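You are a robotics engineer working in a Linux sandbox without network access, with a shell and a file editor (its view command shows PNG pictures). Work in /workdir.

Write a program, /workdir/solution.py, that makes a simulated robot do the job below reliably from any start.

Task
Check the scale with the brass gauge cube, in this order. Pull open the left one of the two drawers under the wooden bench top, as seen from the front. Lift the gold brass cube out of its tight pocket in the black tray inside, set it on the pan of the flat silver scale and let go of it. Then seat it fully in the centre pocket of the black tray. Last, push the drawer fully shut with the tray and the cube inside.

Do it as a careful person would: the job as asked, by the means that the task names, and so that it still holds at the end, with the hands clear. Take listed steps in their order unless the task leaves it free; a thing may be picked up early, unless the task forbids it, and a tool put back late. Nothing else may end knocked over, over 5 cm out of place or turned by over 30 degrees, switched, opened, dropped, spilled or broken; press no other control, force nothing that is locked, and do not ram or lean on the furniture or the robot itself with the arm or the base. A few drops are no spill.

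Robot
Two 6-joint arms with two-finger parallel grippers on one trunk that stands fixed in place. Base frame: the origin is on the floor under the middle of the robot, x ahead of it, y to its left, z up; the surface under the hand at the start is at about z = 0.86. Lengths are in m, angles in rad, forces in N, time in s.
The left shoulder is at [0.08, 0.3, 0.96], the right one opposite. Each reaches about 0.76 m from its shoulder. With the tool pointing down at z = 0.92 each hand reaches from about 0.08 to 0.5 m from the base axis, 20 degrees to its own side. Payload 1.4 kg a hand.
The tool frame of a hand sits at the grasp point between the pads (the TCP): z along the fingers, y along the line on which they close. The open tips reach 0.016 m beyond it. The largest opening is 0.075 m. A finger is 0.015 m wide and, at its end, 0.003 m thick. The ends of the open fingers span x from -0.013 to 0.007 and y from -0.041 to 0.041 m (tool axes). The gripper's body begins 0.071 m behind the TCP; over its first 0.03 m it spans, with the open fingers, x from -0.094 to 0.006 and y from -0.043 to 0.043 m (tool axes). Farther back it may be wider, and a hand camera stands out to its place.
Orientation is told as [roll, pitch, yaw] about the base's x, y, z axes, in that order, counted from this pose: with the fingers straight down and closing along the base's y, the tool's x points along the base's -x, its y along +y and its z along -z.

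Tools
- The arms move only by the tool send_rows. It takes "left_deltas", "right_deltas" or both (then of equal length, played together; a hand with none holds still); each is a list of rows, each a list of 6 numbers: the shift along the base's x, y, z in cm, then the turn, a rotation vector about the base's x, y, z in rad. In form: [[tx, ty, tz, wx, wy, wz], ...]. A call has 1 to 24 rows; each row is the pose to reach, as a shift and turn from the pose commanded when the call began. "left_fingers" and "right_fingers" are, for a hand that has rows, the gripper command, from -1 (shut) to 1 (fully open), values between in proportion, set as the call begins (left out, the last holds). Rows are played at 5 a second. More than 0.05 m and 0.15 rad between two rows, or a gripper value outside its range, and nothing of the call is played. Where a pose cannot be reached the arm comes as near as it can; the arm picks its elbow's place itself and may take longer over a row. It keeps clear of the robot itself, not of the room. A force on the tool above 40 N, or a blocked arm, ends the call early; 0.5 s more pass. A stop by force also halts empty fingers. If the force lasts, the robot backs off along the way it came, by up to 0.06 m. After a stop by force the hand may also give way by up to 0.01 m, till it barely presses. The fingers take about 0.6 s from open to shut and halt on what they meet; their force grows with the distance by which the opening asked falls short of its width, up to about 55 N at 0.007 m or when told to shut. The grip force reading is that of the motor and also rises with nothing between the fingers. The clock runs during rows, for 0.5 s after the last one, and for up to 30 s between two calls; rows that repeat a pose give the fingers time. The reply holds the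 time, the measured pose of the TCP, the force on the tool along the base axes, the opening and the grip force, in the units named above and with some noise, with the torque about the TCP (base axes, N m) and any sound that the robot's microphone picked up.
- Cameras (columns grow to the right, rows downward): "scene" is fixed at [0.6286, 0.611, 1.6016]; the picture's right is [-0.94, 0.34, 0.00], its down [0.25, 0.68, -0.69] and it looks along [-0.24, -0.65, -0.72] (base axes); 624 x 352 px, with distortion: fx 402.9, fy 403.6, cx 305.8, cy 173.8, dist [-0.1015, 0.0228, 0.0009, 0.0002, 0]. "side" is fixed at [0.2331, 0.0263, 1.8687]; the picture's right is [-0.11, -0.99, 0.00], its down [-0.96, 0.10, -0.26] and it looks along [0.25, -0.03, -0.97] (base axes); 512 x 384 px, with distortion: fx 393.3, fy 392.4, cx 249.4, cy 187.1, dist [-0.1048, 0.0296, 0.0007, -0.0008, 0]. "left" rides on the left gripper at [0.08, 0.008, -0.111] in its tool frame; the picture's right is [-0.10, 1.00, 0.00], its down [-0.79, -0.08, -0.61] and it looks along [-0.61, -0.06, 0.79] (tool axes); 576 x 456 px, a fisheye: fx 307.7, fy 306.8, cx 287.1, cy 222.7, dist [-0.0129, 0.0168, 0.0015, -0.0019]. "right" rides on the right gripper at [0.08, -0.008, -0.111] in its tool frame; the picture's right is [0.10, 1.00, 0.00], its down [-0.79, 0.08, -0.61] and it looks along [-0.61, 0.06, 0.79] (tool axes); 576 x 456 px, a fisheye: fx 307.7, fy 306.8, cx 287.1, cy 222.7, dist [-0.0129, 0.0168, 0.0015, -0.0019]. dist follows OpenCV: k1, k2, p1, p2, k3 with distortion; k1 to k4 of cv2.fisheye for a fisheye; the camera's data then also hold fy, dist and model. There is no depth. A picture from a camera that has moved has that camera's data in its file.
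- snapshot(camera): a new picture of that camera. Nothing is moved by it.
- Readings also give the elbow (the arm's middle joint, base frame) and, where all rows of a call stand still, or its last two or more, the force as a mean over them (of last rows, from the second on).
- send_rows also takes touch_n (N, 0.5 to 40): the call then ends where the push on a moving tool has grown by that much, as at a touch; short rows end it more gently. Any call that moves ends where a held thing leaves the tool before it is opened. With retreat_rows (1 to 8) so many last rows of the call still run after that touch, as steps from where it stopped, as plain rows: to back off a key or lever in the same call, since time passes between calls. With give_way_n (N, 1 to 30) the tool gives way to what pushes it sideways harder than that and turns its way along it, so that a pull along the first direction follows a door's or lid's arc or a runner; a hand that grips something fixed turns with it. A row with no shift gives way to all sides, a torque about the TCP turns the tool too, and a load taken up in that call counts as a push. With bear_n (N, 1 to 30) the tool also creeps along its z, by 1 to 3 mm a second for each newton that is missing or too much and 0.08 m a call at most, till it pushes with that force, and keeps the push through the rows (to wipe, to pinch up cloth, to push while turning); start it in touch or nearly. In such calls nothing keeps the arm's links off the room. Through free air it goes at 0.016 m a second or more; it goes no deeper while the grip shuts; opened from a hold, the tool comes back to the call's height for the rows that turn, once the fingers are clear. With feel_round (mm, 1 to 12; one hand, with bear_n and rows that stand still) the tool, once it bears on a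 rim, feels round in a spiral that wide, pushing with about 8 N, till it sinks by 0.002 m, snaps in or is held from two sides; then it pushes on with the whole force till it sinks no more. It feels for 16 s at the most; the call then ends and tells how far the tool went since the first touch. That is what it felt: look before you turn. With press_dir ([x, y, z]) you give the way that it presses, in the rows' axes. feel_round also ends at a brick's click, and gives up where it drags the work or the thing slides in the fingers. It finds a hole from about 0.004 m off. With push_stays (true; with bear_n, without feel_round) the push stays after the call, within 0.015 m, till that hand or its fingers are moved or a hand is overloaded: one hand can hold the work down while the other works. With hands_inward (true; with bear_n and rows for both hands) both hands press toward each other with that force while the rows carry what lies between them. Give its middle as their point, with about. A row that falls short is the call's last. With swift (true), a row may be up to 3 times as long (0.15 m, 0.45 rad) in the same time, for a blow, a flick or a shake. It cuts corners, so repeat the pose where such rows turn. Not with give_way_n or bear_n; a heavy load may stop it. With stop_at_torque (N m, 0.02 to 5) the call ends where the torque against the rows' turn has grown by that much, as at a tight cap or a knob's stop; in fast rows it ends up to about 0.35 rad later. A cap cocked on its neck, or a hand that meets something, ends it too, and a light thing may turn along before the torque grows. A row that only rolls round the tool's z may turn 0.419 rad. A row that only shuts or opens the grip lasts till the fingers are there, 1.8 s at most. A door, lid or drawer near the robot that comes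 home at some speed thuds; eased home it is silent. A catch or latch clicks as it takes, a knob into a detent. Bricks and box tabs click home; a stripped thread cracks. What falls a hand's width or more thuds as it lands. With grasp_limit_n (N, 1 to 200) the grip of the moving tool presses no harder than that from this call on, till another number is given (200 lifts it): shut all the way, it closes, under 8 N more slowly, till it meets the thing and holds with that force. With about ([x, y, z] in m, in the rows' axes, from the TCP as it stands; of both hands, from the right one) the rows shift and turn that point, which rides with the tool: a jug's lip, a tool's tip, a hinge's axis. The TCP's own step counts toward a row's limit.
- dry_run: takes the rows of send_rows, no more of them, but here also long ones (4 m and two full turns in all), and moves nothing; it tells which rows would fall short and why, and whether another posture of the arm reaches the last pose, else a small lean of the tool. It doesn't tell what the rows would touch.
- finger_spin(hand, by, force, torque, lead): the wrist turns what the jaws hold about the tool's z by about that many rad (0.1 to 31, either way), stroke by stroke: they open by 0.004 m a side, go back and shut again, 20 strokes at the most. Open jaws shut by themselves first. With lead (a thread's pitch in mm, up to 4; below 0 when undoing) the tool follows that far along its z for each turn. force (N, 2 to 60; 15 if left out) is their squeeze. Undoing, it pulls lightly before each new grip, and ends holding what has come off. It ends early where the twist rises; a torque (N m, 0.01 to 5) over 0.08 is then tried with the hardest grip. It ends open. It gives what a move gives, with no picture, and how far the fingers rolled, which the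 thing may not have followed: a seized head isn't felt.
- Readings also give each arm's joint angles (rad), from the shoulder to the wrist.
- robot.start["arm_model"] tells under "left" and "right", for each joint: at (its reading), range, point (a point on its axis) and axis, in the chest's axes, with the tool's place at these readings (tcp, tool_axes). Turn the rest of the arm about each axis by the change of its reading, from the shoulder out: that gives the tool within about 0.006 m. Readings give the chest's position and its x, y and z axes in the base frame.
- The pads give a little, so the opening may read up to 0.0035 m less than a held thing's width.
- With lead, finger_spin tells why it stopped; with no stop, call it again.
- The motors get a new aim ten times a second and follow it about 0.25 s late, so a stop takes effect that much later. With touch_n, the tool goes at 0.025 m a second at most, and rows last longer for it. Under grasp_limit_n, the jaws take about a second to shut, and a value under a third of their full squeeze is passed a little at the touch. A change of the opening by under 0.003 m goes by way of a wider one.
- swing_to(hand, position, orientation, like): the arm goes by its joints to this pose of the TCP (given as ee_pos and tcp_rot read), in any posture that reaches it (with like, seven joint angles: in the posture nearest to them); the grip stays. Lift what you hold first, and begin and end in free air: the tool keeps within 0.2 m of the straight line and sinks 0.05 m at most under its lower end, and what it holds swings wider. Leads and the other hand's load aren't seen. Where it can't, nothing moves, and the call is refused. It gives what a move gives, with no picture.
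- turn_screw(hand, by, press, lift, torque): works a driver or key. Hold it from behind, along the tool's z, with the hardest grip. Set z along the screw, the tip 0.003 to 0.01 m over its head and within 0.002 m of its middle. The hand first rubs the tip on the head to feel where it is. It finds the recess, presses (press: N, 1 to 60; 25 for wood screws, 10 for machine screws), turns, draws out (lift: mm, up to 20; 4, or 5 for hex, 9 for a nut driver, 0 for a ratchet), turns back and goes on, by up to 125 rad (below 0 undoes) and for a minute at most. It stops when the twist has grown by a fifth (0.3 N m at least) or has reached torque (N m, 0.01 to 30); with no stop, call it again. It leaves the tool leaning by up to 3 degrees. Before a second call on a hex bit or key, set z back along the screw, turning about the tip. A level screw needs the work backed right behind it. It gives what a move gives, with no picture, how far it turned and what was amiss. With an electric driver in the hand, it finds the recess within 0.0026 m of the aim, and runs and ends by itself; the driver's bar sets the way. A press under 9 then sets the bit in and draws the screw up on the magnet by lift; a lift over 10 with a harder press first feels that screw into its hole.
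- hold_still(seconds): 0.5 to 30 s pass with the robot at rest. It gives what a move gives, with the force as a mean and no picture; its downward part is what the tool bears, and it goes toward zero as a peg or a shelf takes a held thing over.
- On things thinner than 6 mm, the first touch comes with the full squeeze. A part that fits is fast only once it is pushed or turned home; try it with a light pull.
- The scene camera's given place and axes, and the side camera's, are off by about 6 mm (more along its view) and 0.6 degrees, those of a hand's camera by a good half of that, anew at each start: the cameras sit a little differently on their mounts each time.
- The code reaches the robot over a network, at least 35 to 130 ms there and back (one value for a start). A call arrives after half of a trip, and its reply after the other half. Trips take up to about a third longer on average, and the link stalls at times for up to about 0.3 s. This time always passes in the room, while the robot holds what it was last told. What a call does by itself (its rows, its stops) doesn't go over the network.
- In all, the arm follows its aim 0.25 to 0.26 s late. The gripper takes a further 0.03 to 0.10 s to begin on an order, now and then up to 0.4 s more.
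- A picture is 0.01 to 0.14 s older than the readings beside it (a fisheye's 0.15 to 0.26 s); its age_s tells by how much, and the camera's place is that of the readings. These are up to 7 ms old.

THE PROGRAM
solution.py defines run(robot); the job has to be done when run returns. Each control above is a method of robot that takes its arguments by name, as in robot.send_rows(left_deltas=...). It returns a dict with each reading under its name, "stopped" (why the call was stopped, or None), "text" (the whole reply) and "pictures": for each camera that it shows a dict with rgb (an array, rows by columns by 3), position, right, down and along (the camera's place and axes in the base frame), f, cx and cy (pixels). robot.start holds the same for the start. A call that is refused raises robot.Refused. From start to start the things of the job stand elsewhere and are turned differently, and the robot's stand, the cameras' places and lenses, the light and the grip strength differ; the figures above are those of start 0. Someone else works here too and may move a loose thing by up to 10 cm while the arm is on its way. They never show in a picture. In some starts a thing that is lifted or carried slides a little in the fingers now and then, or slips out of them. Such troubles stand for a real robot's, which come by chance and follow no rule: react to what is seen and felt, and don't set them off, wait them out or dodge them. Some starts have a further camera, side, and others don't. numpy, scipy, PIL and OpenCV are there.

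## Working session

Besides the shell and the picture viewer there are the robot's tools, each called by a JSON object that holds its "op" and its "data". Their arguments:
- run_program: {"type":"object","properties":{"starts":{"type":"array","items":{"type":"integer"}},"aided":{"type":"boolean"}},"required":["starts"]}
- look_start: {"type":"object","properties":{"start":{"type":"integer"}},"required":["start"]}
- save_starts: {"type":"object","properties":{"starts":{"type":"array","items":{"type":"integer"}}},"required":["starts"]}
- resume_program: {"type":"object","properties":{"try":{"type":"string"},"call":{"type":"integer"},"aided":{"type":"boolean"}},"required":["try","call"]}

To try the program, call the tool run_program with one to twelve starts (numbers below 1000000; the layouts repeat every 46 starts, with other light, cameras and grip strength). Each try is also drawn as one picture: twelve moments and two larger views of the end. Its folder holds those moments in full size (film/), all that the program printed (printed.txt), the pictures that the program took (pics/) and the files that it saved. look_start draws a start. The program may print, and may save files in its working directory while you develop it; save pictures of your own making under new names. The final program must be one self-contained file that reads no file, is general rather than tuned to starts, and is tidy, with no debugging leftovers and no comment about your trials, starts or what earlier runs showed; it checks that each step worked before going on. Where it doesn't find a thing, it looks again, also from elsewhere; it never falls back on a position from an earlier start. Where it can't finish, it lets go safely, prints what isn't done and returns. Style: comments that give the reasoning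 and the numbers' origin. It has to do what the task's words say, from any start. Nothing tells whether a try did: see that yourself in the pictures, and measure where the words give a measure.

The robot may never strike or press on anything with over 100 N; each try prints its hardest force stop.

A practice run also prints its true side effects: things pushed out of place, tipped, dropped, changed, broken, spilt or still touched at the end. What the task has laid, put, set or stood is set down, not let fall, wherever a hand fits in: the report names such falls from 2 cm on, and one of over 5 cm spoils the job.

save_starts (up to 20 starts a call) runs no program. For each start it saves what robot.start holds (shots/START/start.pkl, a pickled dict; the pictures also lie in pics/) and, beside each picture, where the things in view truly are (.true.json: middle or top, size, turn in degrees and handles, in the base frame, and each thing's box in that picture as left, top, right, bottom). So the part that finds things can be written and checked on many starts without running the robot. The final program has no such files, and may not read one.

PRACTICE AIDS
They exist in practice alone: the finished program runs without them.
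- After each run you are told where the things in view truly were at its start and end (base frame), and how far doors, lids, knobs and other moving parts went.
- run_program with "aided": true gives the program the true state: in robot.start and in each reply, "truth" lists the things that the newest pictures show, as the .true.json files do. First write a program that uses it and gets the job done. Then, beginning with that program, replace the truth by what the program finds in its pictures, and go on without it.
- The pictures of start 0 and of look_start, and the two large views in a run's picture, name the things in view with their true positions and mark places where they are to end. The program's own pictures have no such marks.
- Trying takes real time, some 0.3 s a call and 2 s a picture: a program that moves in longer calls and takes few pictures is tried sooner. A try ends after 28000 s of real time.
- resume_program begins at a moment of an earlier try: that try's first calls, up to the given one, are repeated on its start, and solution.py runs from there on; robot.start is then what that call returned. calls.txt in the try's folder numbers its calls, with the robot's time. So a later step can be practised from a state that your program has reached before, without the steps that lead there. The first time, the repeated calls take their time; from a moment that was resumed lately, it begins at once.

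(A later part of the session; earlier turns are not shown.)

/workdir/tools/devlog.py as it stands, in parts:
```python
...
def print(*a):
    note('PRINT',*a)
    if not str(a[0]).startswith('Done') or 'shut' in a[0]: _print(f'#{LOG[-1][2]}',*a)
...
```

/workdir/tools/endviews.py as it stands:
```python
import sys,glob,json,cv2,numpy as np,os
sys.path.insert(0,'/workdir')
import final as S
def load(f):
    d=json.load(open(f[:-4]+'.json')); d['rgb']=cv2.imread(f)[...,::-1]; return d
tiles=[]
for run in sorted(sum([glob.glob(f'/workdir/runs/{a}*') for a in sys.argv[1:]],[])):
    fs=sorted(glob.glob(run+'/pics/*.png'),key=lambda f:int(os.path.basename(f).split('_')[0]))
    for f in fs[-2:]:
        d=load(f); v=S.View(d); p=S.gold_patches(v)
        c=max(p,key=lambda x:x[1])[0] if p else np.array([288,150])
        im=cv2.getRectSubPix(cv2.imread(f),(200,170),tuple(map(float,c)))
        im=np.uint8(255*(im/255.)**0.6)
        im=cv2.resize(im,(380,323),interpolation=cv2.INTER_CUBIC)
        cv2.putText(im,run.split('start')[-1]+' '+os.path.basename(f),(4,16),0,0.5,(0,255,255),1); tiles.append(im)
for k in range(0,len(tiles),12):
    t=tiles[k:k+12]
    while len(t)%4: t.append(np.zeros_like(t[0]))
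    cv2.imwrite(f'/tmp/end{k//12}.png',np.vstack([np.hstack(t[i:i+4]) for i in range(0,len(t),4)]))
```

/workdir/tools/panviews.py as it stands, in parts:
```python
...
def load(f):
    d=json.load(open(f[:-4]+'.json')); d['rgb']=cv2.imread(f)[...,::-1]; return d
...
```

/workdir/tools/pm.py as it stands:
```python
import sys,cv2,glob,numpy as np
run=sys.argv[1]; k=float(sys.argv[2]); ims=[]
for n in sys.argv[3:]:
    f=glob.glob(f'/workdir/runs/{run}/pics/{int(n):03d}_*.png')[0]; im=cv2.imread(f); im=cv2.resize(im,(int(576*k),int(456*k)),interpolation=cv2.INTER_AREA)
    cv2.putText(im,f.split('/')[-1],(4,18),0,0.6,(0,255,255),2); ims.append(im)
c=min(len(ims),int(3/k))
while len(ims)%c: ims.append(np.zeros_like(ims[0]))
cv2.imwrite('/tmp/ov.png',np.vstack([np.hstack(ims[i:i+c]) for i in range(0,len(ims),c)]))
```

View /tmp/ov.png

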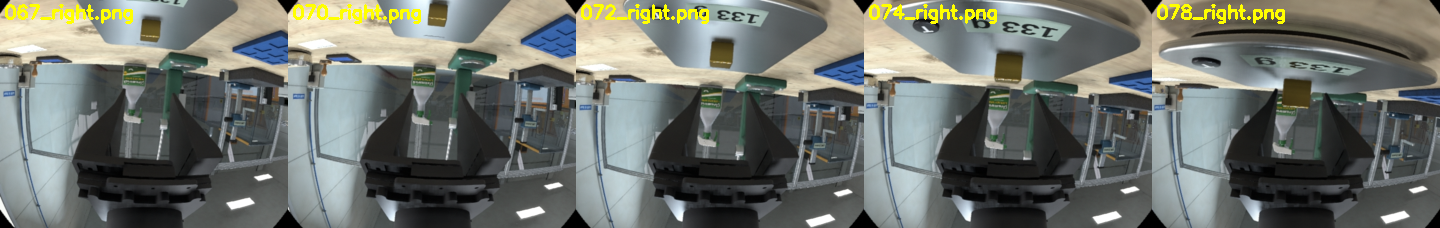

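{"op": "run_program", "data": {"starts": [1090,1091,1092,1093,1094,1095,1096,1097,1098,1099], "aided": false}}

```text
start 1090: the program ran to its end; ended at 219 s after 137 calls; force stops 0; side effects: none; picture: runs/058_start1090/film.png
truly, at the start (base frame, m): left inspection bench drawer middle [0.816, -0.131, 0.737], slid to 0.0 (shut 0.0, open 0.445); parts scale pan top [0.649, -0.225, 0.878], turned -135.0 degrees; parts scale tare button middle [0.537, -0.19, 0.879], slid to -0.0 (shut 0.0, open 0.002); hand brush middle [0.283, -0.467, 0.899], turned -132.0 degrees; parts scale middle [0.636, -0.212, 0.869], turned -135.0 degrees; inspection card middle [0.502, -0.601, 0.86], turned -131.0 degrees; right inspection bench drawer middle [0.315, -0.632, 0.737], slid to 0.0 (shut 0.0, open 0.445)
truly, at the end (base frame, m): left inspection bench drawer middle [0.816, -0.131, 0.737], slid to -0.0 (shut 0.0, open 0.445); brass cube middle [0.811, -0.334, 0.727], turned -45.0 degrees; parts scale pan top [0.649, -0.225, 0.878], turned -135.0 degrees; hand brush middle [0.283, -0.467, 0.899], turned -132.0 degrees; inspection card middle [0.502, -0.601, 0.86], turned -131.0 degrees; right inspection bench drawer middle [0.315, -0.632, 0.737], slid to 0.0 (shut 0.0, open 0.445); reject dish middle [0.431, -0.757, 0.881], turned -135.0 degrees; parts scale tare button middle [0.537, -0.19, 0.879], slid to -0.0 (shut 0.0, open 0.002); microfibre cloth middle [0.096, -0.777, 0.863]
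truly, parts that move: left inspection bench drawer slides from 0 (shut) to 445 (open) mm: 0 at the start, 0 to 429.9 on the way, -0 at the end; parts scale tare button slides from 0 (shut) to 2 (open) mm: -0 at the start, -0 to -0 on the way, -0 at the end; right inspection bench drawer slides from 0 (shut) to 445 (open) mm: 0 at the start, 0 to 0 on the way, 0 at the end; press ram slides from 0 (shut) to 38 (open) mm: -0 at the start, -0 to -0 on the way, -0 at the end; press lever turns from 0 (shut) to 90 (open) degrees: -0 at the start, -0 to -0 on the way, -0 at the end
Done: open the left drawer.
Done: set the cube on the scale.
Done: seat the cube in the centre pocket.
Done: shut the drawer.

start 1091: the program ran to its end; ended at 241 s after 156 calls; force stops 0; side effects: none; picture: runs/058_start1091/film.png
truly, at the start (base frame, m): left inspection bench drawer middle [0.819, -0.016, 0.737], slid to 0.0 (shut 0.0, open 0.445); parts scale pan top [0.768, -0.2, 0.878], turned -90.0 degrees; parts scale tare button middle [0.664, -0.255, 0.879], slid to -0.0 (shut 0.0, open 0.002)
truly, at the end (base frame, m): left inspection bench drawer middle [0.819, -0.016, 0.737], slid to -0.0 (shut 0.0, open 0.445); parts scale pan top [0.768, -0.2, 0.878], turned -90.0 degrees
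truly, parts that move: left inspection bench drawer slides from 0 (shut) to 445 (open) mm: 0 at the start, 0 to 340.7 on the way, -0 at the end; parts scale tare button slides from 0 (shut) to 2 (open) mm: -0 at the start, -0 to -0 on the way, -0 at the end; press ram slides from 0 (shut) to 38 (open) mm: -0 at the start, -0 to -0 on the way, -0 at the end; press lever turns from 0 (shut) to 90 (open) degrees: -0 at the start, -0 to -0 on the way, -0 at the end
Done: open the left drawer.
Done: set the cube on the scale.
Done: seat the cube in the centre pocket.
Done: shut the drawer.

start 1092: the program ran to its end; ended at 363 s after 245 calls; force stops 0; side effects: none; picture: runs/058_start1092/film.png
truly, at the start (base frame, m): left inspection bench drawer middle [0.819, -0.016, 0.737], slid to 0.0 (shut 0.0, open 0.445); parts scale pan top [0.768, -0.2, 0.878], turned -90.0 degrees; parts scale tare button middle [0.664, -0.255, 0.879], slid to -0.0 (shut 0.0, open 0.002)
truly, at the end (base frame, m): left inspection bench drawer middle [0.819, -0.016, 0.737], slid to -0.0 (shut 0.0, open 0.445); brass cube middle [0.884, -0.166, 0.727], turned 91.0 degrees; parts scale pan top [0.768, -0.2, 0.878], turned -90.0 degrees
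truly, parts that move: left inspection bench drawer slides from 0 (shut) to 445 (open) mm: 0 at the start, 0 to 436.8 on the way, -0 at the end; parts scale tare button slides from 0 (shut) to 2 (open) mm: -0 at the start, -0 to -0 on the way, -0 at the end; press ram slides from 0 (shut) to 38 (open) mm: -0 at the start, -0 to -0 on the way, -0 at the end; press lever turns from 0 (shut) to 90 (open) degrees: -0 at the start, -0 to -0 on the way, -0 at the end
Done: open the left drawer.
Setback: the cube has slipped out of the fingers.
Setback: the cube has slipped out of the fingers.
Done: set the cube on the scale.
Done: seat the cube in the centre pocket.
Done: shut the drawer.

start 1093: the program ran to its end; ended at 257 s after 168 calls; force stops 0; side effects: none; picture: runs/058_start1093/film.png
truly, at the start (base frame, m): left inspection bench drawer middle [0.816, -0.131, 0.737], slid to 0.0 (shut 0.0, open 0.445); parts scale pan top [0.649, -0.225, 0.878], turned -135.0 degrees; parts scale tare button middle [0.537, -0.19, 0.879], slid to -0.0 (shut 0.0, open 0.002); hand brush middle [0.283, -0.467, 0.899], turned -132.0 degrees; parts scale middle [0.636, -0.212, 0.869], turned -135.0 degrees; inspection card middle [0.502, -0.601, 0.86], turned -131.0 degrees; right inspection bench drawer middle [0.315, -0.632, 0.737], slid to 0.0 (shut 0.0, open 0.445)
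truly, at the end (base frame, m): left inspection bench drawer middle [0.816, -0.131, 0.737], slid to -0.0 (shut 0.0, open 0.445); brass cube middle [0.747, -0.156, 0.727], turned -134.0 degrees; parts scale pan top [0.649, -0.225, 0.878], turned -135.0 degrees; black sample tray middle centre pocket top [0.748, -0.157, 0.715], turned -134.0 degrees; hand brush middle [0.283, -0.467, 0.899], turned -132.0 degrees; inspection card middle [0.502, -0.601, 0.86], turned -131.0 degrees; microfibre cloth middle [0.096, -0.777, 0.863]; right inspection bench drawer middle [0.315, -0.632, 0.737], slid to 0.0 (shut 0.0, open 0.445); reject dish middle [0.431, -0.757, 0.881], turned -135.0 degrees
truly, parts that move: left inspection bench drawer slides from 0 (shut) to 445 (open) mm: 0 at the start, 0 to 401.1 on the way, -0 at the end; parts scale tare button slides from 0 (shut) to 2 (open) mm: -0 at the start, -0 to -0 on the way, -0 at the end; right inspection bench drawer slides from 0 (shut) to 445 (open) mm: 0 at the start, 0 to 0 on the way, 0 at the end; press ram slides from 0 (shut) to 38 (open) mm: -0 at the start, -0 to -0 on the way, -0 at the end; press lever turns from 0 (shut) to 90 (open) degrees: -0 at the start, -0 to -0 on the way, -0 at the end
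Done: open the left drawer.
Done: set the cube on the scale.
Setback: the tray has been moved.
Setback: the tray has been moved.
Done: seat the cube in the centre pocket.
Done: shut the drawer.

start 1094: the program ran to its end; ended at 214 s after 134 calls; force stops 0; side effects: none; picture: runs/058_start1094/film.png
truly, at the start (base frame, m): left inspection bench drawer middle [0.851, -0.167, 0.737], slid to 0.0 (shut 0.0, open 0.445); parts scale pan top [0.684, -0.26, 0.878], turned -135.0 degrees; parts scale tare button middle [0.572, -0.226, 0.879], slid to -0.0 (shut 0.0, open 0.002); hand brush middle [0.318, -0.502, 0.899], turned -132.0 degrees; parts scale middle [0.672, -0.247, 0.869], turned -135.0 degrees
truly, at the end (base frame, m): left inspection bench drawer middle [0.851, -0.167, 0.737], slid to -0.0 (shut 0.0, open 0.445); brass cube middle [0.851, -0.376, 0.727], turned -45.0 degrees; parts scale pan top [0.684, -0.26, 0.878], turned -135.0 degrees; hand brush middle [0.318, -0.502, 0.899], turned -132.0 degrees; inspection card middle [0.537, -0.636, 0.86], turned -131.0 degrees; right inspection bench drawer middle [0.35, -0.667, 0.737], slid to 0.0 (shut 0.0, open 0.445); parts scale tare button middle [0.572, -0.226, 0.879], slid to -0.0 (shut 0.0, open 0.002)
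truly, parts that move: left inspection bench drawer slides from 0 (shut) to 445 (open) mm: 0 at the start, 0 to 444.4 on the way, -0 at the end; parts scale tare button slides from 0 (shut) to 2 (open) mm: -0 at the start, -0 to -0 on the way, -0 at the end; right inspection bench drawer slides from 0 (shut) to 445 (open) mm: 0 at the start, 0 to 0 on the way, 0 at the end; press ram slides from 0 (shut) to 38 (open) mm: -0 at the start, -0 to -0 on the way, -0 at the end; press lever turns from 0 (shut) to 90 (open) degrees: -0 at the start, -0 to -0 on the way, -0 at the end
Done: open the left drawer.
Done: set the cube on the scale.
Done: seat the cube in the centre pocket.
Done: shut the drawer.

start 1095: the program ran to its end; ended at 229 s after 152 calls; force stops 0; side effects: none; picture: runs/058_start1095/film.png
truly, at the start (base frame, m): left inspection bench drawer middle [0.819, -0.016, 0.737], slid to 0.0 (shut 0.0, open 0.445); parts scale pan top [0.768, -0.2, 0.878], turned -90.0 degrees; parts scale tare button middle [0.664, -0.255, 0.879], slid to -0.0 (shut 0.0, open 0.002)
truly, at the end (base frame, m): left inspection bench drawer middle [0.819, -0.016, 0.737], slid to 0.0 (shut 0.0, open 0.445); parts scale pan top [0.768, -0.2, 0.878], turned -90.0 degrees
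truly, parts that move: left inspection bench drawer slides from 0 (shut) to 445 (open) mm: 0 at the start, 0 to 373.1 on the way, 0 at the end; parts scale tare button slides from 0 (shut) to 2 (open) mm: -0 at the start, -0 to -0 on the way, -0 at the end; press ram slides from 0 (shut) to 38 (open) mm: -0 at the start, -0 to -0 on the way, -0 at the end; press lever turns from 0 (shut) to 90 (open) degrees: -0 at the start, -0 to -0 on the way, -0 at the end; right inspection bench drawer slides from 0 (shut) to 445 (open) mm: 0 at the start, 0 to 0 on the way, 0 at the end
Done: open the left drawer.
Done: set the cube on the scale.
Done: seat the cube in the centre pocket.
Done: shut the drawer.

start 1096: the program ran to its end; ended at 251 s after 164 calls; force stops 0; side effects: none; picture: runs/058_start1096/film.png
truly, at the start (base frame, m): left inspection bench drawer middle [0.819, 0.184, 0.737], slid to 0.0 (shut 0.0, open 0.445); parts scale pan top [0.768, 0.0, 0.878], turned -90.0 degrees; hand brush middle [0.68, -0.43, 0.899], turned -87.0 degrees; parts scale tare button middle [0.664, -0.055, 0.879], slid to -0.0 (shut 0.0, open 0.002)
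truly, at the end (base frame, m): left inspection bench drawer middle [0.819, 0.184, 0.737], slid to -0.0 (shut 0.0, open 0.445); brass cube middle [0.778, -0.066, 0.727], turned -90.0 degrees; parts scale pan top [0.768, 0.0, 0.878], turned -90.0 degrees
truly, parts that move: left inspection bench drawer slides from 0 (shut) to 445 (open) mm: 0 at the start, 0 to 367 on the way, -0 at the end; parts scale tare button slides from 0 (shut) to 2 (open) mm: -0 at the start, -0 to -0 on the way, -0 at the end; press ram slides from 0 (shut) to 38 (open) mm: -0 at the start, -0 to -0 on the way, -0 at the end; press lever turns from 0 (shut) to 90 (open) degrees: -0 at the start, -0 to -0 on the way, -0 at the end
Done: open the left drawer.
Done: set the cube on the scale.
Done: seat the cube in the centre pocket.
Done: shut the drawer.

start 1097: the program ran to its end; ended at 287 s after 199 calls; force stops 0; side effects: none; picture: runs/058_start1097/film.png
truly, at the start (base frame, m): left inspection bench drawer middle [0.869, 0.034, 0.737], slid to 0.0 (shut 0.0, open 0.445); parts scale pan top [0.818, -0.15, 0.878], turned -90.0 degrees; parts scale tare button middle [0.714, -0.205, 0.879], slid to -0.0 (shut 0.0, open 0.002)
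truly, at the end (base frame, m): left inspection bench drawer middle [0.869, 0.034, 0.737], slid to -0.0 (shut 0.0, open 0.445); brass cube middle [0.899, -0.118, 0.727], turned 0.0 degrees; parts scale pan top [0.818, -0.15, 0.878], turned -90.0 degrees
truly, parts that move: left inspection bench drawer slides from 0 (shut) to 445 (open) mm: 0 at the start, 0 to 413.1 on the way, -0 at the end; parts scale tare button slides from 0 (shut) to 2 (open) mm: -0 at the start, -0 to -0 on the way, -0 at the end; press ram slides from 0 (shut) to 38 (open) mm: -0 at the start, -0 to -0 on the way, -0 at the end; press lever turns from 0 (shut) to 90 (open) degrees: -0 at the start, -0 to -0 on the way, -0 at the end
Done: open the left drawer.
Done: set the cube on the scale.
Done: seat the cube in the centre pocket.
Done: shut the drawer.

start 1098: the program ran to its end; ended at 231 s after 159 calls; force stops 0; side effects: none; picture: runs/058_start1098/film.png
truly, at the start (base frame, m): left inspection bench drawer middle [0.819, -0.016, 0.737], slid to 0.0 (shut 0.0, open 0.445); parts scale pan top [0.768, -0.2, 0.878], turned -90.0 degrees; parts scale tare button middle [0.664, -0.255, 0.879], slid to -0.0 (shut 0.0, open 0.002)
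truly, at the end (base frame, m): left inspection bench drawer middle [0.819, -0.016, 0.737], slid to -0.0 (shut 0.0, open 0.445); parts scale pan top [0.768, -0.2, 0.878], turned -90.0 degrees
truly, parts that move: left inspection bench drawer slides from 0 (shut) to 445 (open) mm: 0 at the start, 0 to 370.2 on the way, -0 at the end; parts scale tare button slides from 0 (shut) to 2 (open) mm: -0 at the start, -0 to -0 on the way, -0 at the end; press ram slides from 0 (shut) to 38 (open) mm: -0 at the start, -0 to -0 on the way, -0 at the end; press lever turns from 0 (shut) to 90 (open) degrees: -0 at the start, -0 to -0 on the way, -0 at the end
Done: open the left drawer.
Done: set the cube on the scale.
Done: seat the cube in the centre pocket.
Done: shut the drawer.

start 1099: the program ran to its end; ended at 337 s after 208 calls; force stops 0; side effects: brass cube was dropped, not set down; picture: runs/058_start1099/film.png
truly, at the start (base frame, m): left inspection bench drawer middle [0.819, 0.084, 0.737], slid to 0.0 (shut 0.0, open 0.445); parts scale pan top [0.768, -0.1, 0.878], turned -90.0 degrees; parts scale tare button middle [0.664, -0.155, 0.879], slid to -0.0 (shut 0.0, open 0.002); blue cube tray middle [0.74, 0.15, 0.865], turned -90.0 degrees; hand brush middle [0.68, -0.53, 0.899], turned -87.0 degrees; parts scale middle [0.75, -0.1, 0.869], turned -90.0 degrees
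truly, at the end (base frame, m): left inspection bench drawer middle [0.819, 0.084, 0.737], slid to -0.0 (shut 0.0, open 0.445); brass cube middle [0.856, -0.063, 0.727], turned -90.0 degrees; parts scale pan top [0.768, -0.1, 0.878], turned -90.0 degrees
truly, parts that move: left inspection bench drawer slides from 0 (shut) to 445 (open) mm: 0 at the start, 0 to 431.5 on the way, -0 at the end; parts scale tare button slides from 0 (shut) to 2 (open) mm: -0 at the start, -0 to -0 on the way, -0 at the end; press ram slides from 0 (shut) to 38 (open) mm: -0 at the start, -0 to -0 on the way, -0 at the end; press lever turns from 0 (shut) to 90 (open) degrees: -0 at the start, -0 to -0 on the way, -0 at the end
Done: open the left drawer.
Setback: the cube has slipped out of the fingers.
Done: set the cube on the scale.
Setback: the cube has slipped out of the fingers.
Done: seat the cube in the centre pocket.
Done: shut the drawer.
```

```bash
cd /workdir && python3 tools/panviews.py 058_; python3 tools/endviews.py 058_; python3 - <<'EOF'
import cv2,numpy as np
a=np.vstack([cv2.imread('/tmp/end0.png'),cv2.imread('/tmp/end1.png')])
cv2.imwrite('/tmp/m.png',cv2.resize(a,None,fx=0.8,fy=0.8,interpolation=cv2.INTER_AREA))
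EOF
cat runs/058_start1099/calls.txt | awk '{printf "%s:%s%s ", $1,$2,($4=="snapshot"?"S":"")}'; echo; python3 - <<'EOF'
import glob,json,os
for f in sorted(glob.glob('/workdir/runs/058_start1099/pics/*.json')):
    d=json.load(open(f)); print(os.path.basename(f)[:-5],[round(x,3) for x in d['position']],end='; ')
EOF
```

```text
1:0.1S 2:1.5 3:2.8 4:4.8 5:5.4S 6:8.1 7:12.4 8:12.9S 9:15.3 10:15.9S 11:17.5 12:19.5 13:24.4 14:29.9 15:31.0 16:31.9 17:33.5 18:34.9 19:39.4 20:40.0S 21:42.6 22:43.1S 23:48.1 24:51.6 25:52.2S 26:54.6 27:55.2S 28:57.0 29:57.6S 30:59.0 31:59.5S 32:62.5 33:63.6 34:64.7 35:65.7 36:66.8 37:68.0 38:69.7 39:70.2S 40:74.0 41:74.5S 42:77.0 43:77.5S 44:79.1 45:79.6S 46:80.7 47:82.6 48:84.5 49:86.5 50:87.8 51:89.2 52:90.4 53:93.0 54:93.6S 55:96.0 56:96.6S 57:98.5 58:99.0S 59:100.7 60:101.3S 61:102.6 62:103.1S 63:106.3 64:107.3 65:108.4 66:109.5 67:110.5 68:111.8 69:113.5 70:114.0S 71:117.2 72:119.9 73:120.5S 74:123.5 75:124.0S 76:126.1 77:127.2 78:127.7S 79:129.3 80:129.8S 81:131.2 82:131.7S 83:134.6 84:135.7 85:136.7 86:137.8 87:138.8 88:139.9 89:141.2 90:142.8 91:143.4S 92:148.3 93:148.8S 94:150.8 95:151.8 96:152.4S 97:153.7 98:154.3S 99:155.5 100:157.3 101:159.2 102:161.2 103:162.3 104:163.7 105:164.8 106:167.4 107:168.0S 108:169.1 109:169.6S 110:171.5 111:172.1S 112:173.6 113:174.2S 114:175.5 115:176.1S 116:179.1 117:180.2 118:181.2 119:182.3 120:183.3 121:184.4 122:185.4 123:186.7 124:188.4 125:188.9S 126:192.7 127:194.4 128:194.9S 129:199.0 130:200.8 131:201.9 132:207.0 133:208.4 134:209.5 135:210.5 136:212.8 137:214.2 138:216.9 139:217.6S 140:221.5 141:222.1S 142:224.7 143:225.2S 144:226.9 145:227.5S 146:229.0 147:229.8 148:230.4S 149:233.5 150:234.6 151:235.7 152:236.7 153:237.9 154:239.1 155:240.8 156:241.3S 157:243.3 158:243.9S 159:246.1 160:247.2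 161:247.7S 162:249.1 163:249.7S 164:250.9 165:251.8 166:253.6 167:255.5 168:256.4 169:256.9S 170:258.6 171:259.9 172:260.9 173:261.9 174:263.0 175:263.5S 176:264.8 177:265.3S 178:267.5 179:268.8 180:269.8 181:270.9 182:273.3 183:273.9S 184:276.8 185:277.3S 186:280.7 187:281.3S 188:286.4 189:288.4 190:289.3 191:294.3 192:296.2 193:297.3 194:298.3 195:300.2 196:301.4 197:304.7 198:308.2 199:310.3 200:315.7 201:321.2 202:323.2 203:325.1 204:326.9 205:328.8 206:330.7 207:332.4 208:336.6 
000_left [0.316, 0.308, 0.997]; 000_right [0.318, -0.31, 0.996]; 000_scene [0.351, 0.63, 1.664]; 000_side [0.125, -0.025, 1.854]; 001_scene [0.351, 0.63, 1.664]; 005_left [0.164, 0.308, 1.104]; 010_left [0.425, 0.131, 0.785]; 012_left [0.478, 0.161, 0.774]; 026_left [0.294, 0.044, 1.036]; 028_left [0.446, 0.13, 1.057]; 032_right [0.373, -0.101, 0.96]; 035_right [0.375, -0.119, 0.912]; 037_right [0.374, -0.121, 0.867]; 039_right [0.375, -0.12, 0.846]; 049_right [0.377, -0.118, 0.916]; 052_right [0.386, -0.063, 0.946]; 054_right [0.386, -0.05, 0.89]; 057_right [0.386, -0.047, 0.864]; 068_right [0.384, -0.047, 0.931]; 071_right [0.372, -0.132, 0.865]; 073_right [0.382, -0.121, 0.821]; 075_right [0.381, -0.103, 0.783]; 078_right [0.38, -0.094, 0.761]; 088_right [0.384, -0.105, 0.834]; 092_right [0.329, 0.029, 0.969]; 094_right [0.371, 0.029, 0.839]; 098_right [0.394, 0.032, 0.808]; 100_right [0.408, 0.032, 0.775]; 102_right [0.417, 0.034, 0.754]; 113_right [0.407, 0.034, 0.824]; 115_right [0.53, -0.197, 0.987]; 119_right [0.571, -0.195, 0.948]; 121_right [0.592, -0.19, 0.93]; 131_right [0.555, -0.194, 0.989]; 134_right [0.549, -0.197, 0.983]; 136_right [0.574, -0.192, 0.952]; 138_right [0.594, -0.189, 0.916]; 140_right [0.606, -0.185, 0.896]; 151_right [0.577, -0.193, 0.948]; 155_right [0.372,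 -0.02, 0.946]; 168_right [0.304, -0.076, 0.991]; 171_right [0.468, -0.2, 0.942]; 173_right [0.464, -0.192, 0.891]; 175_right [0.46, -0.185, 0.852]; 178_right [0.462, -0.18, 0.828]; 187_right [0.462, -0.185, 0.9]; 189_right [0.418, -0.119, 0.96]; 193_right [0.42, -0.123, 0.91]; 195_right [0.43, -0.124, 0.884]; 201_right [0.426, -0.121, 0.861]; 208_right [0.409, -0.108, 0.862]; 210_right [0.404, -0.107, 0.861]; 216_right [0.386, -0.104, 0.954]; 219_right [0.265, -0.121, 0.885]; 221_right [0.319, 0.081, 0.889]; 
```

View /tmp/pan0.png

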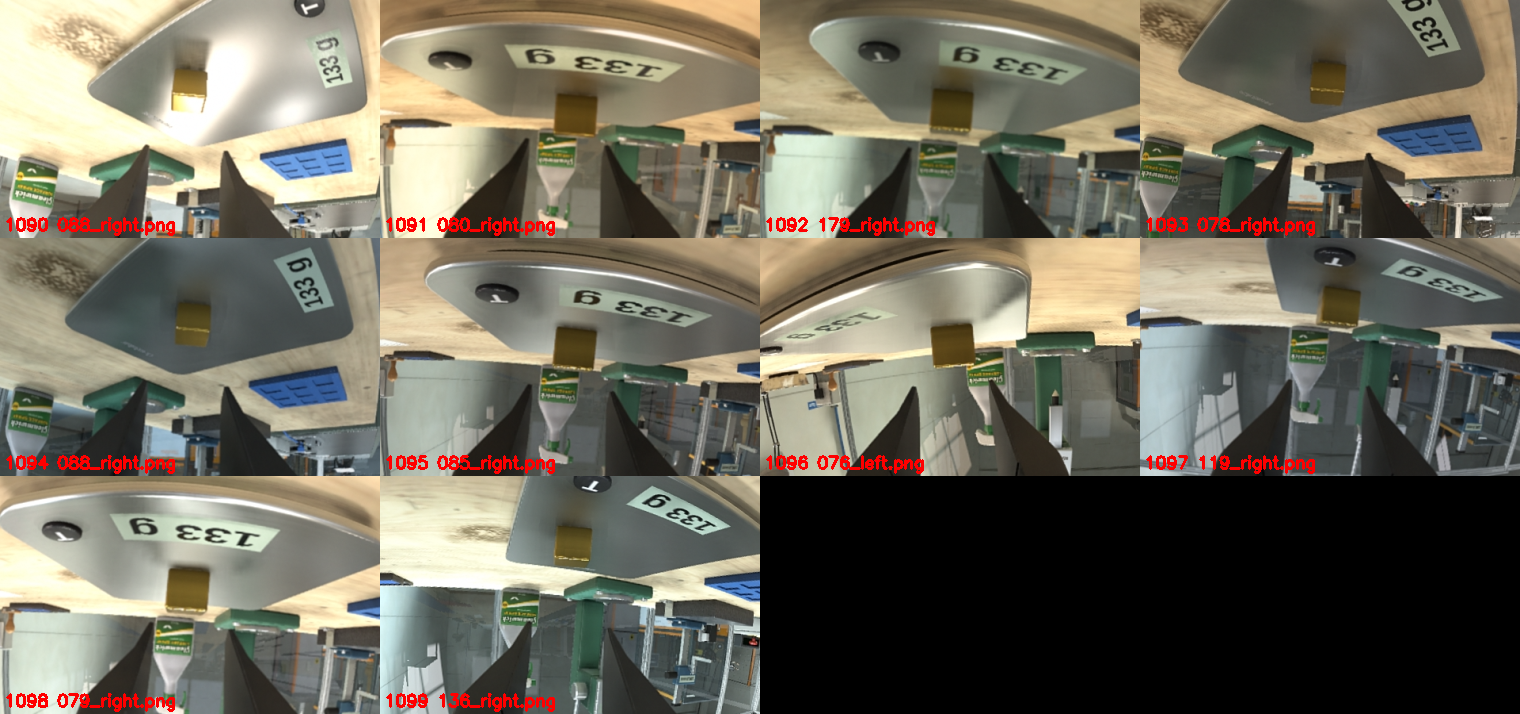

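View /tmp/m.png

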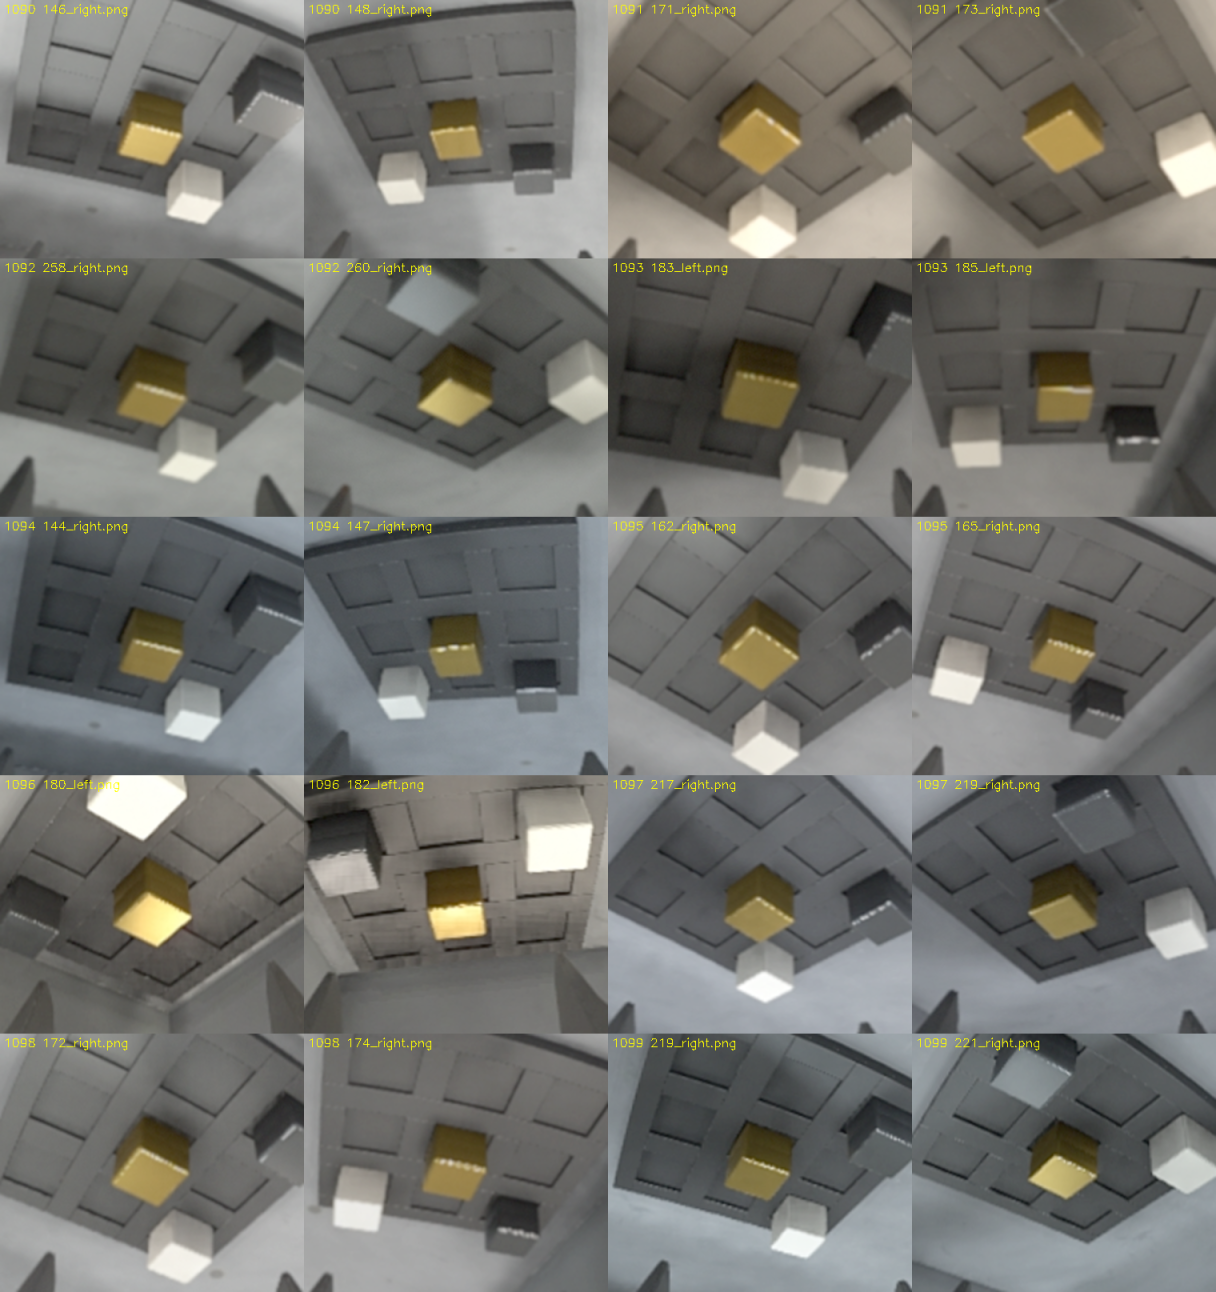

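```bash
cd /workdir && python3 tools/pm.py 058_start1099 0.7 75 78 88 92 140 151 155 168
```

```text
(no output)
```

View /tmp/ov.png

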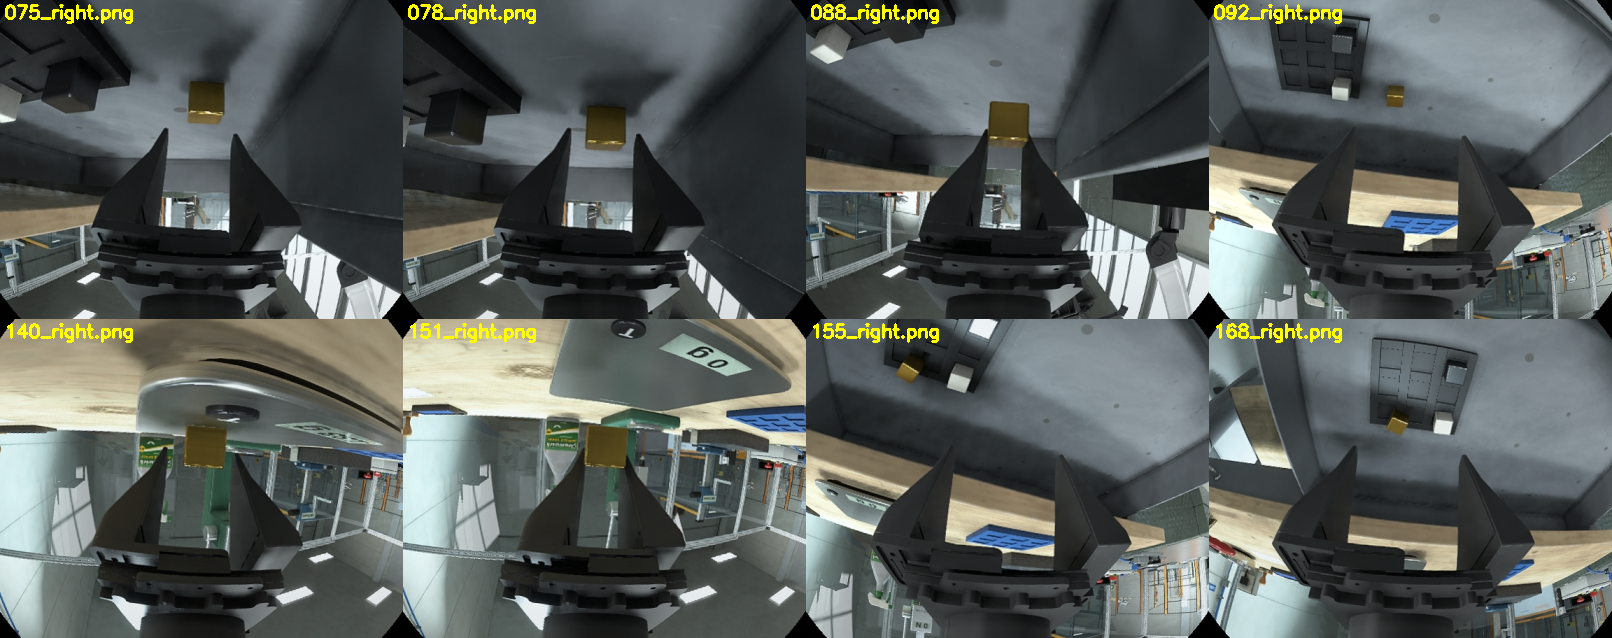

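```bash
cd /workdir && cat tools/devlog.py; cat tools/oc2.py; ls runs/051_start1043; ls runs/*/log.txt | wc -l
```

```text
# ---- development only ----
import pickle, inspect, traceback
LOG=[]; TXT=[]; FITS=[]; LAST={}; START_T={}
def note(*a): TXT.append(' '.join(str(x) for x in a))
np.set_printoptions(precision=4,suppress=True,linewidth=250)
def things(r): return {x['name']:x for x in r.get('truth',[])}
def mm(x): return (np.array(x)*1000).round(1)
def true_rel(r):
    T=things(r); LAST.update(T); out=''
    if 'brass cube' in T:
        c=T['brass cube']; t=LAST.get('black sample tray middle centre pocket'); p=LAST.get('parts scale pan')
        ref=t if c['centre'][2]<0.83 else p
        if ref: out+=f" TRUE cube rel {mm(upright(ref.get('top',ref.get('centre')),(ref['yaw']+90)*DEG).local(c['centre']))} yaw {wrapped(c['yaw']-ref['yaw'],90):.1f} "+f"tilt {c.get('tilt')}"
    return out
class Spy:
    def __init__(s,robot): s.r=robot; s.start=robot.start; s.Refused=robot.Refused; s.n=0; s.last=robot.start; LAST.update(things(robot.start)); START_T.update(things(robot.start)); LOG.append(('start','',0,None,robot.start))
    def __getattr__(s,name):
        f=getattr(s.r,name)
        def g(**kw):
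            r=f(**kw); s.n+=1; st=[]; fr=inspect.currentframe().f_back
            while fr and fr.f_code.co_name!='persist': st.append(fr.f_code.co_name); fr=fr.f_back
            tag='<'.join([x for x in st if x not in('g','run','<module>','<lambda>','follow','line','swing','look','w','move_cube','nudge')][:3])
            if name=='snapshot':
                LOG.append((tag,kw['camera'],s.n,s.last,r)); note(f'#{s.n} snap {kw["camera"]} {tag}'+true_rel(r))
            elif name!='dry_run':
                s.last=r; sd='left' if 'left_deltas' in kw or kw.get('hand')=='left' else 'right'; LAST.update(things(r))
                extra=[l for l in r['text'].split('\n') if not l.startswith(('left_','right_','chest','time_s','truth')) and 'joints allow' not in l and 'stops so far' not in l]
                rows=kw.get(sd+'_deltas',[[0]*6]); LOG.append((tag,sd,s.n,kw,r))
                note(f'#{s.n} t={r["time_s"]} {sd[0]} {tag} n={len(rows)} d={np.round(np.array(rows[-1][:3])*10,1)} p={r[sd+"_ee_pos"]} F={r[sd+"_ft_force"]} gap={r[sd+"_finger_gap"]}/{r[sd+"_grip_force"]}',r['stopped'] or '',extra or '')
            return r
        return g
def _wrap_fit(name):
    f=globals()[name]
    def w(view,*a):
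        t0=view.tool; r=f(view,*a); FITS.append((LOG[-1][2],name,a,r,t0,view.tool)); return r
    globals()[name]=w
for _n in ('find_tray','find_scale','find_cube','register_walls','register_top','register_front','register_handle','register_left_end','register_roughly'): _wrap_fit(_n)
def true_bench():
    d=START_T.get('left inspection bench drawer')
    if d is None: return None
    h=np.array(d['handles'][0] if not isinstance(d['handles'][0],dict) else d['handles'][0]['centre'],float); a=np.array(d['axis'],float)
    return upright([h[0],h[1],0],np.arctan2(-a[1],-a[0]))
def _wrap_job():
    tb,sc,lk,sh,sv,bg,sb=Job.take_bearings,Job.spot_cube,Job.look,Job.sight_handle,Job.survey,Job.best_grip,Job.survey_bench
    def rel(job,cube):
        ref=job.room.tray.pose if cube.p[2]<0.83 else job.room.scale.pose and job.room.scale.pose@upright(PAN_MIDDLE)
        if ref is None: return str(mm(cube.p))
        q=ref.inverse()@cube
        return f'{mm(q.p+(UP*POCKET_DEPTH if cube.p[2]<0.83 else 0))} yaw {wrapped(q.yaw,np.pi/2)/DEG:.1f} lean {(q.R[:2,2]/DEG).round(1)}'
    def err(arm):
        B=true_bench()
        return '' if B is None else f'err {mm(arm.tool.p-B.local(arm.pose.p)).round()} yaw {(arm.bench.yaw-B.yaw)/DEG:.1f} lean {(turn_vector(arm.lean)/DEG).round(1)}'
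    def w(job,arm,near,arrived=False):
        b=arm.bench; v,d=tb(job,arm,near,arrived)
        note('   bearings drift',mm(arm.bench.p-b.p),'lean',(turn_vector(arm.lean)/DEG).round(1),{.005:'LOW',.01:'UNSEEN'}.get(d,''),('held '+rel(job,v.tool@job.held)) if job.holder else ''); return v,d
    Job.take_bearings=w
    def w(job,*a):
        c=sc(job,*a); note('   spot',c and rel(job,c)); return c
    Job.spot_cube=w
    def w(job,arm):
        h=job.held; v=lk(job,arm)
        if arm is job.holder and h is not job.held and (np.linalg.norm(h.p-job.held.p)>0.002 or abs(grip_tilt(h)-grip_tilt(job.held))>4*DEG):
            note('   in hand',mm(job.held.p),'tilt',round(np.arctan2(-job.held.R[0,2],-job.held.R[2,2])/DEG,1),'change',mm(job.held.p-h.p),(turn_vector(h.R.T@job.held.R)/DEG).round(1),'')
        return v
    Job.look=w
    def w(job,arm,span):
        r=sh(job,arm,span); note('   handle',err(arm)); return r
    Job.sight_handle=w
    def w(job):
        sb(job); note('   bench',err(job.arms[0]))
    Job.survey_bench=w
    def w(job,*a):
        v=sv(job,*a); R=job.room; note('   survey opening',round(R.opening,3),'true',LAST.get('left inspection bench drawer',{}).get('now'),'tray',R.tray.pose and (mm(R.tray.pose.p[:2]),round(R.tray.pose.yaw/DEG)),'scale',R.scale.pose and mm(R.scale.pose.p[:2]),[err(x) for x in job.arms if not x.parked]); return v
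    Job.survey=w
    def w(job,weighed):
        r=bg(job,weighed); note(f'   grip cost {r[0]:.1f} {r[1].side} heading {r[2].yaw/DEG:.0f} shift {mm(r[2].p-job.room.cube.p)[:2]} tilt {r[3]/DEG:.0f} opening {job.room.opening:.3f}'); return r
    Job.best_grip=w
_wrap_job()
def _plain(x):
    if isinstance(x,Pose): return ('Pose',x.p,x.R)
    if isinstance(x,(tuple,list)): return [_plain(y) for y in x]
    return x
def save():
    pickle.dump(LOG,open('log.pkl','wb')); pickle.dump(_plain(FITS),open('fits.pkl','wb')); open('log.txt','w').write('\n'.join(TXT)+'\n')
_print=print
def print(*a):
    note('PRINT',*a)
    if not str(a[0]).startswith('Done') or 'shut' in a[0]: _print(f'#{LOG[-1][2]}',*a)
_run=run
def run(robot):
    try: _run(Spy(robot))
    except Exception: note(traceback.format_exc()); raise
    finally: save()
_is_seated=is_seated
def is_seated(views,place):
    out=[]
    for view in views:
        c=find_cube(view,place,0.025,6*DEG)
        if c is None: out.append('none'); continue
        s=unit(c.p-view.eye); h=unit(s*[1,1,0])
        out.append(f'az{np.arctan2(h[1],h[0])/DEG:.0f} el{np.arcsin(-s[2])/DEG:.0f} r{np.linalg.norm(c.p-view.eye):.2f} along {c.R[:,2]@h/DEG:.1f} across {c.R[:,2]@np.cross(UP,h)/DEG:.1f} off {1000*np.linalg.norm(np.cross(c.p-place.p,s)):.1f}')
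    r=_is_seated(views,place); note('   inspect',r,' | '.join(out),true_rel(LOG[-1][4])); return r
import sys,os,re
exec(open('/workdir/tools/lib.py').read())
for d in sorted(sum([glob.glob('/workdir/runs/'+p+'_*') for p in sys.argv[1:]],[])):
    run=os.path.basename(d)
    if not os.path.exists(d+'/log.pkl'): continue
    first={}; last={}; tray=None; slips=[]; pend=False
    for x in load(run):
        r=x[-1]; t=T(r) if 'truth' in r else {}
        if 'left the tool' in str(r.get('stopped')): pend=x[0]
        if 'black sample tray middle centre pocket' in t: tray=t['black sample tray middle centre pocket']
        else: continue
        if not r.get('pictures'): continue
        F=upright(tray['top'],(tray['yaw']+90)*DEG)
        for n,c in t.items():
            if n.endswith('cube'):
                p=F.local(c['centre'])*1000; y=c['yaw']-tray['yaw']
                first.setdefault(n,(p,y)); last[n]=(p,y)
                if n=='brass cube' and pend and x[0].startswith('survey'): slips.append((pend[:18],p.round().astype(int).tolist())); pend=False
    print(run[:3],run[9:],' '.join(f"{n[:2]}{first[n][0][:2].round().astype(int).tolist()}"+(f"->{last[n][0].round().astype(int).tolist()}" if n!='brass cube' and np.linalg.norm(first[n][0]-last[n][0])>5 else '') for n in sorted(first)),slips or '')
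calls.txt
film.png
fits.pkl
log.txt
printed.txt
solution.py
162
```

```bash
cd /workdir && grep -n -B7 -A2 -i "slipped" runs/051_start1043/log.txt | cut -c1-260 | head -60
```

```text
56-#33 t=60.4 l settle<pick n=1 d=[2.8 0.  5. ] p=[0.3854, -0.21, 0.7512] F=[-0.5, 2.6, -1.0] gap=0.0458/0.1  
57-#34 t=61.1 l settle<pick n=1 d=[ 1.4 -0.8  5. ] p=[0.3849, -0.2084, 0.7517] F=[-5.7, 7.8, -1.2] gap=0.0458/0.1  
58-#35 t=61.9 l settle<pick n=1 d=[ 1.7 -2.2  4.5] p=[0.3871, -0.2092, 0.7551] F=[-4.3, 6.4, -0.1] gap=0.0458/0.0  
59-#36 t=64.6 l grip<pick n=8 d=[0. 0. 0.] p=[0.3884, -0.2122, 0.7664] F=[-2.2, 3.1, -0.5] gap=0.0246/37.7  
60-#37 t=65.6 l lift<pick n=2 d=[ 1.4 -2.   7.8] p=[0.3887, -0.2119, 0.7684] F=[-3.1, 4.7, -1.6] gap=0.0246/37.3  
61-#38 t=67.2 l lift<pick n=2 d=[ 1.  -1.5  5.9] p=[0.3903, -0.2139, 0.7726] F=[6.7, -10.2, -1.2] gap=0.0241/33.6  
62-#39 t=68.8 l pick n=3 d=[-1.3  1.8 20.1] p=[0.3885, -0.2106, 0.785] F=[-9.2, 14.2, 0.8] gap=0.0/27.9 stopped in row 3 (left hand): the held thing left the tool; the commanded pose is now the measured one ['stopped in row 3 (left hand): the held thing left t
63:PRINT Setback: the cube has slipped out of the fingers.
64-#40 t=70.4 l grip<get_clear n=4 d=[0. 0. 0.] p=[0.3888, -0.2119, 0.7853] F=[1.2, -1.0, 0.5] gap=0.0457/0.1  
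65-#41 t=71.9 l withdraw<get_clear n=5 d=[-1.  14.1 48. ] p=[0.3854, -0.1973, 0.8227] F=[8.9, -13.8, -0.5] gap=0.0457/0.1  
--
94-#54 t=104.6 r lift<pick n=2 d=[4.7 1.3 7.5] p=[0.3973, -0.1967, 0.7425] F=[1.1, -0.4, -3.5] gap=0.0246/38.1  
95-#55 t=105.5 r lift<pick n=2 d=[4.3 1.2 7.2] p=[0.3994, -0.1958, 0.7475] F=[2.8, 0.4, -3.7] gap=0.0246/38.2  
96-#56 t=106.5 r lift<pick n=2 d=[3.3 0.9 5.8] p=[0.402, -0.1954, 0.7532] F=[2.7, -0.4, -3.5] gap=0.0246/38.4  
97-#57 t=107.7 r pick n=3 d=[ 0.  0. 20.] p=[0.3996, -0.1964, 0.7714] F=[-0.2, 0.5, -4.4] gap=0.0246/38.4  
98-#58 t=109.2 r withdraw<pick n=5 d=[-0.3 -6.9 44.5] p=[0.3998, -0.2013, 0.8158] F=[-0.2, -0.4, -4.9] gap=0.0246/38.4  
99-#59 snap right pick TRUE cube rel [-40. -44.  86.] yaw 0.0 tilt 1
100-#60 t=113.9 r travel<land<set_down n=13 d=[109.4 159.2  17.7] p=[0.5455, -0.1361, 0.8541] F=[6.1, 2.7, -1.1] gap=0.0001/4.3 stopped in row 9 (right hand): the held thing left the tool; the commanded pose is now the measured one ['stopped in row 9 (right ha
101:PRINT Setback: the cube has slipped out of the fingers.
102-#61 t=117.0 r travel<face<survey n=12 d=[-66.3 -14.   43. ] p=[0.478, -0.1538, 0.8927] F=[-0.4, -0.4, -2.2] gap=0.0743/0.1  
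103-#62 snap right survey<find_missing TRUE cube rel [ 30. -20.  15.] yaw 15.0 tilt 0
--
126-   bearings drift [-0.2 -0.1  0.2] lean [ 1.3  1.1 -1. ]  
127-   spot [ 29.2 -19.7  13.9] yaw 15.4 lean [ 0.3 -1.5]
128-#71 t=137.2 r grip<pick n=8 d=[0. 0. 0.] p=[0.4684, -0.1669, 0.743] F=[-1.1, -0.3, 2.2] gap=0.0246/34.1  
129-#72 t=138.1 r lift<pick n=2 d=[3.9 1.4 7.6] p=[0.4685, -0.1666, 0.7437] F=[7.1, 1.3, -1.5] gap=0.0246/34.1  
130-#73 t=139.1 r lift<pick n=2 d=[3.4 1.2 7. ] p=[0.4689, -0.1658, 0.7442] F=[5.5, 1.0, -3.6] gap=0.0246/33.8  
131-#74 t=140.0 r lift<pick n=2 d=[3.1 1.1 6.6] p=[0.4714, -0.1661, 0.7496] F=[7.1, 2.7, -4.9] gap=0.0246/34.0  
132-#75 t=141.8 r pick n=3 d=[ 0.  0. 20.] p=[0.4721, -0.165, 0.7721] F=[0.3, -0.3, -0.2] gap=0.0003/44.1 stopped in row 3 (right hand): the held thing left the tool; the commanded pose is now the measured one ['stopped in row 3 (right hand): the held thing le
133:PRINT Setback: the cube has slipped out of the fingers.
134-#76 t=143.5 r grip<get_clear n=4 d=[0. 0. 0.] p=[0.4721, -0.1652, 0.7721] F=[-0.6, -0.6, 0.1] gap=0.0465/0.0  
135-#77 t=145.2 r withdraw<get_clear n=5 d=[ 1.3 -5.6 49.7] p=[0.4685, -0.1696, 0.8147] F=[-3.4, 0.3, -2.4] gap=0.0465/0.1  
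```

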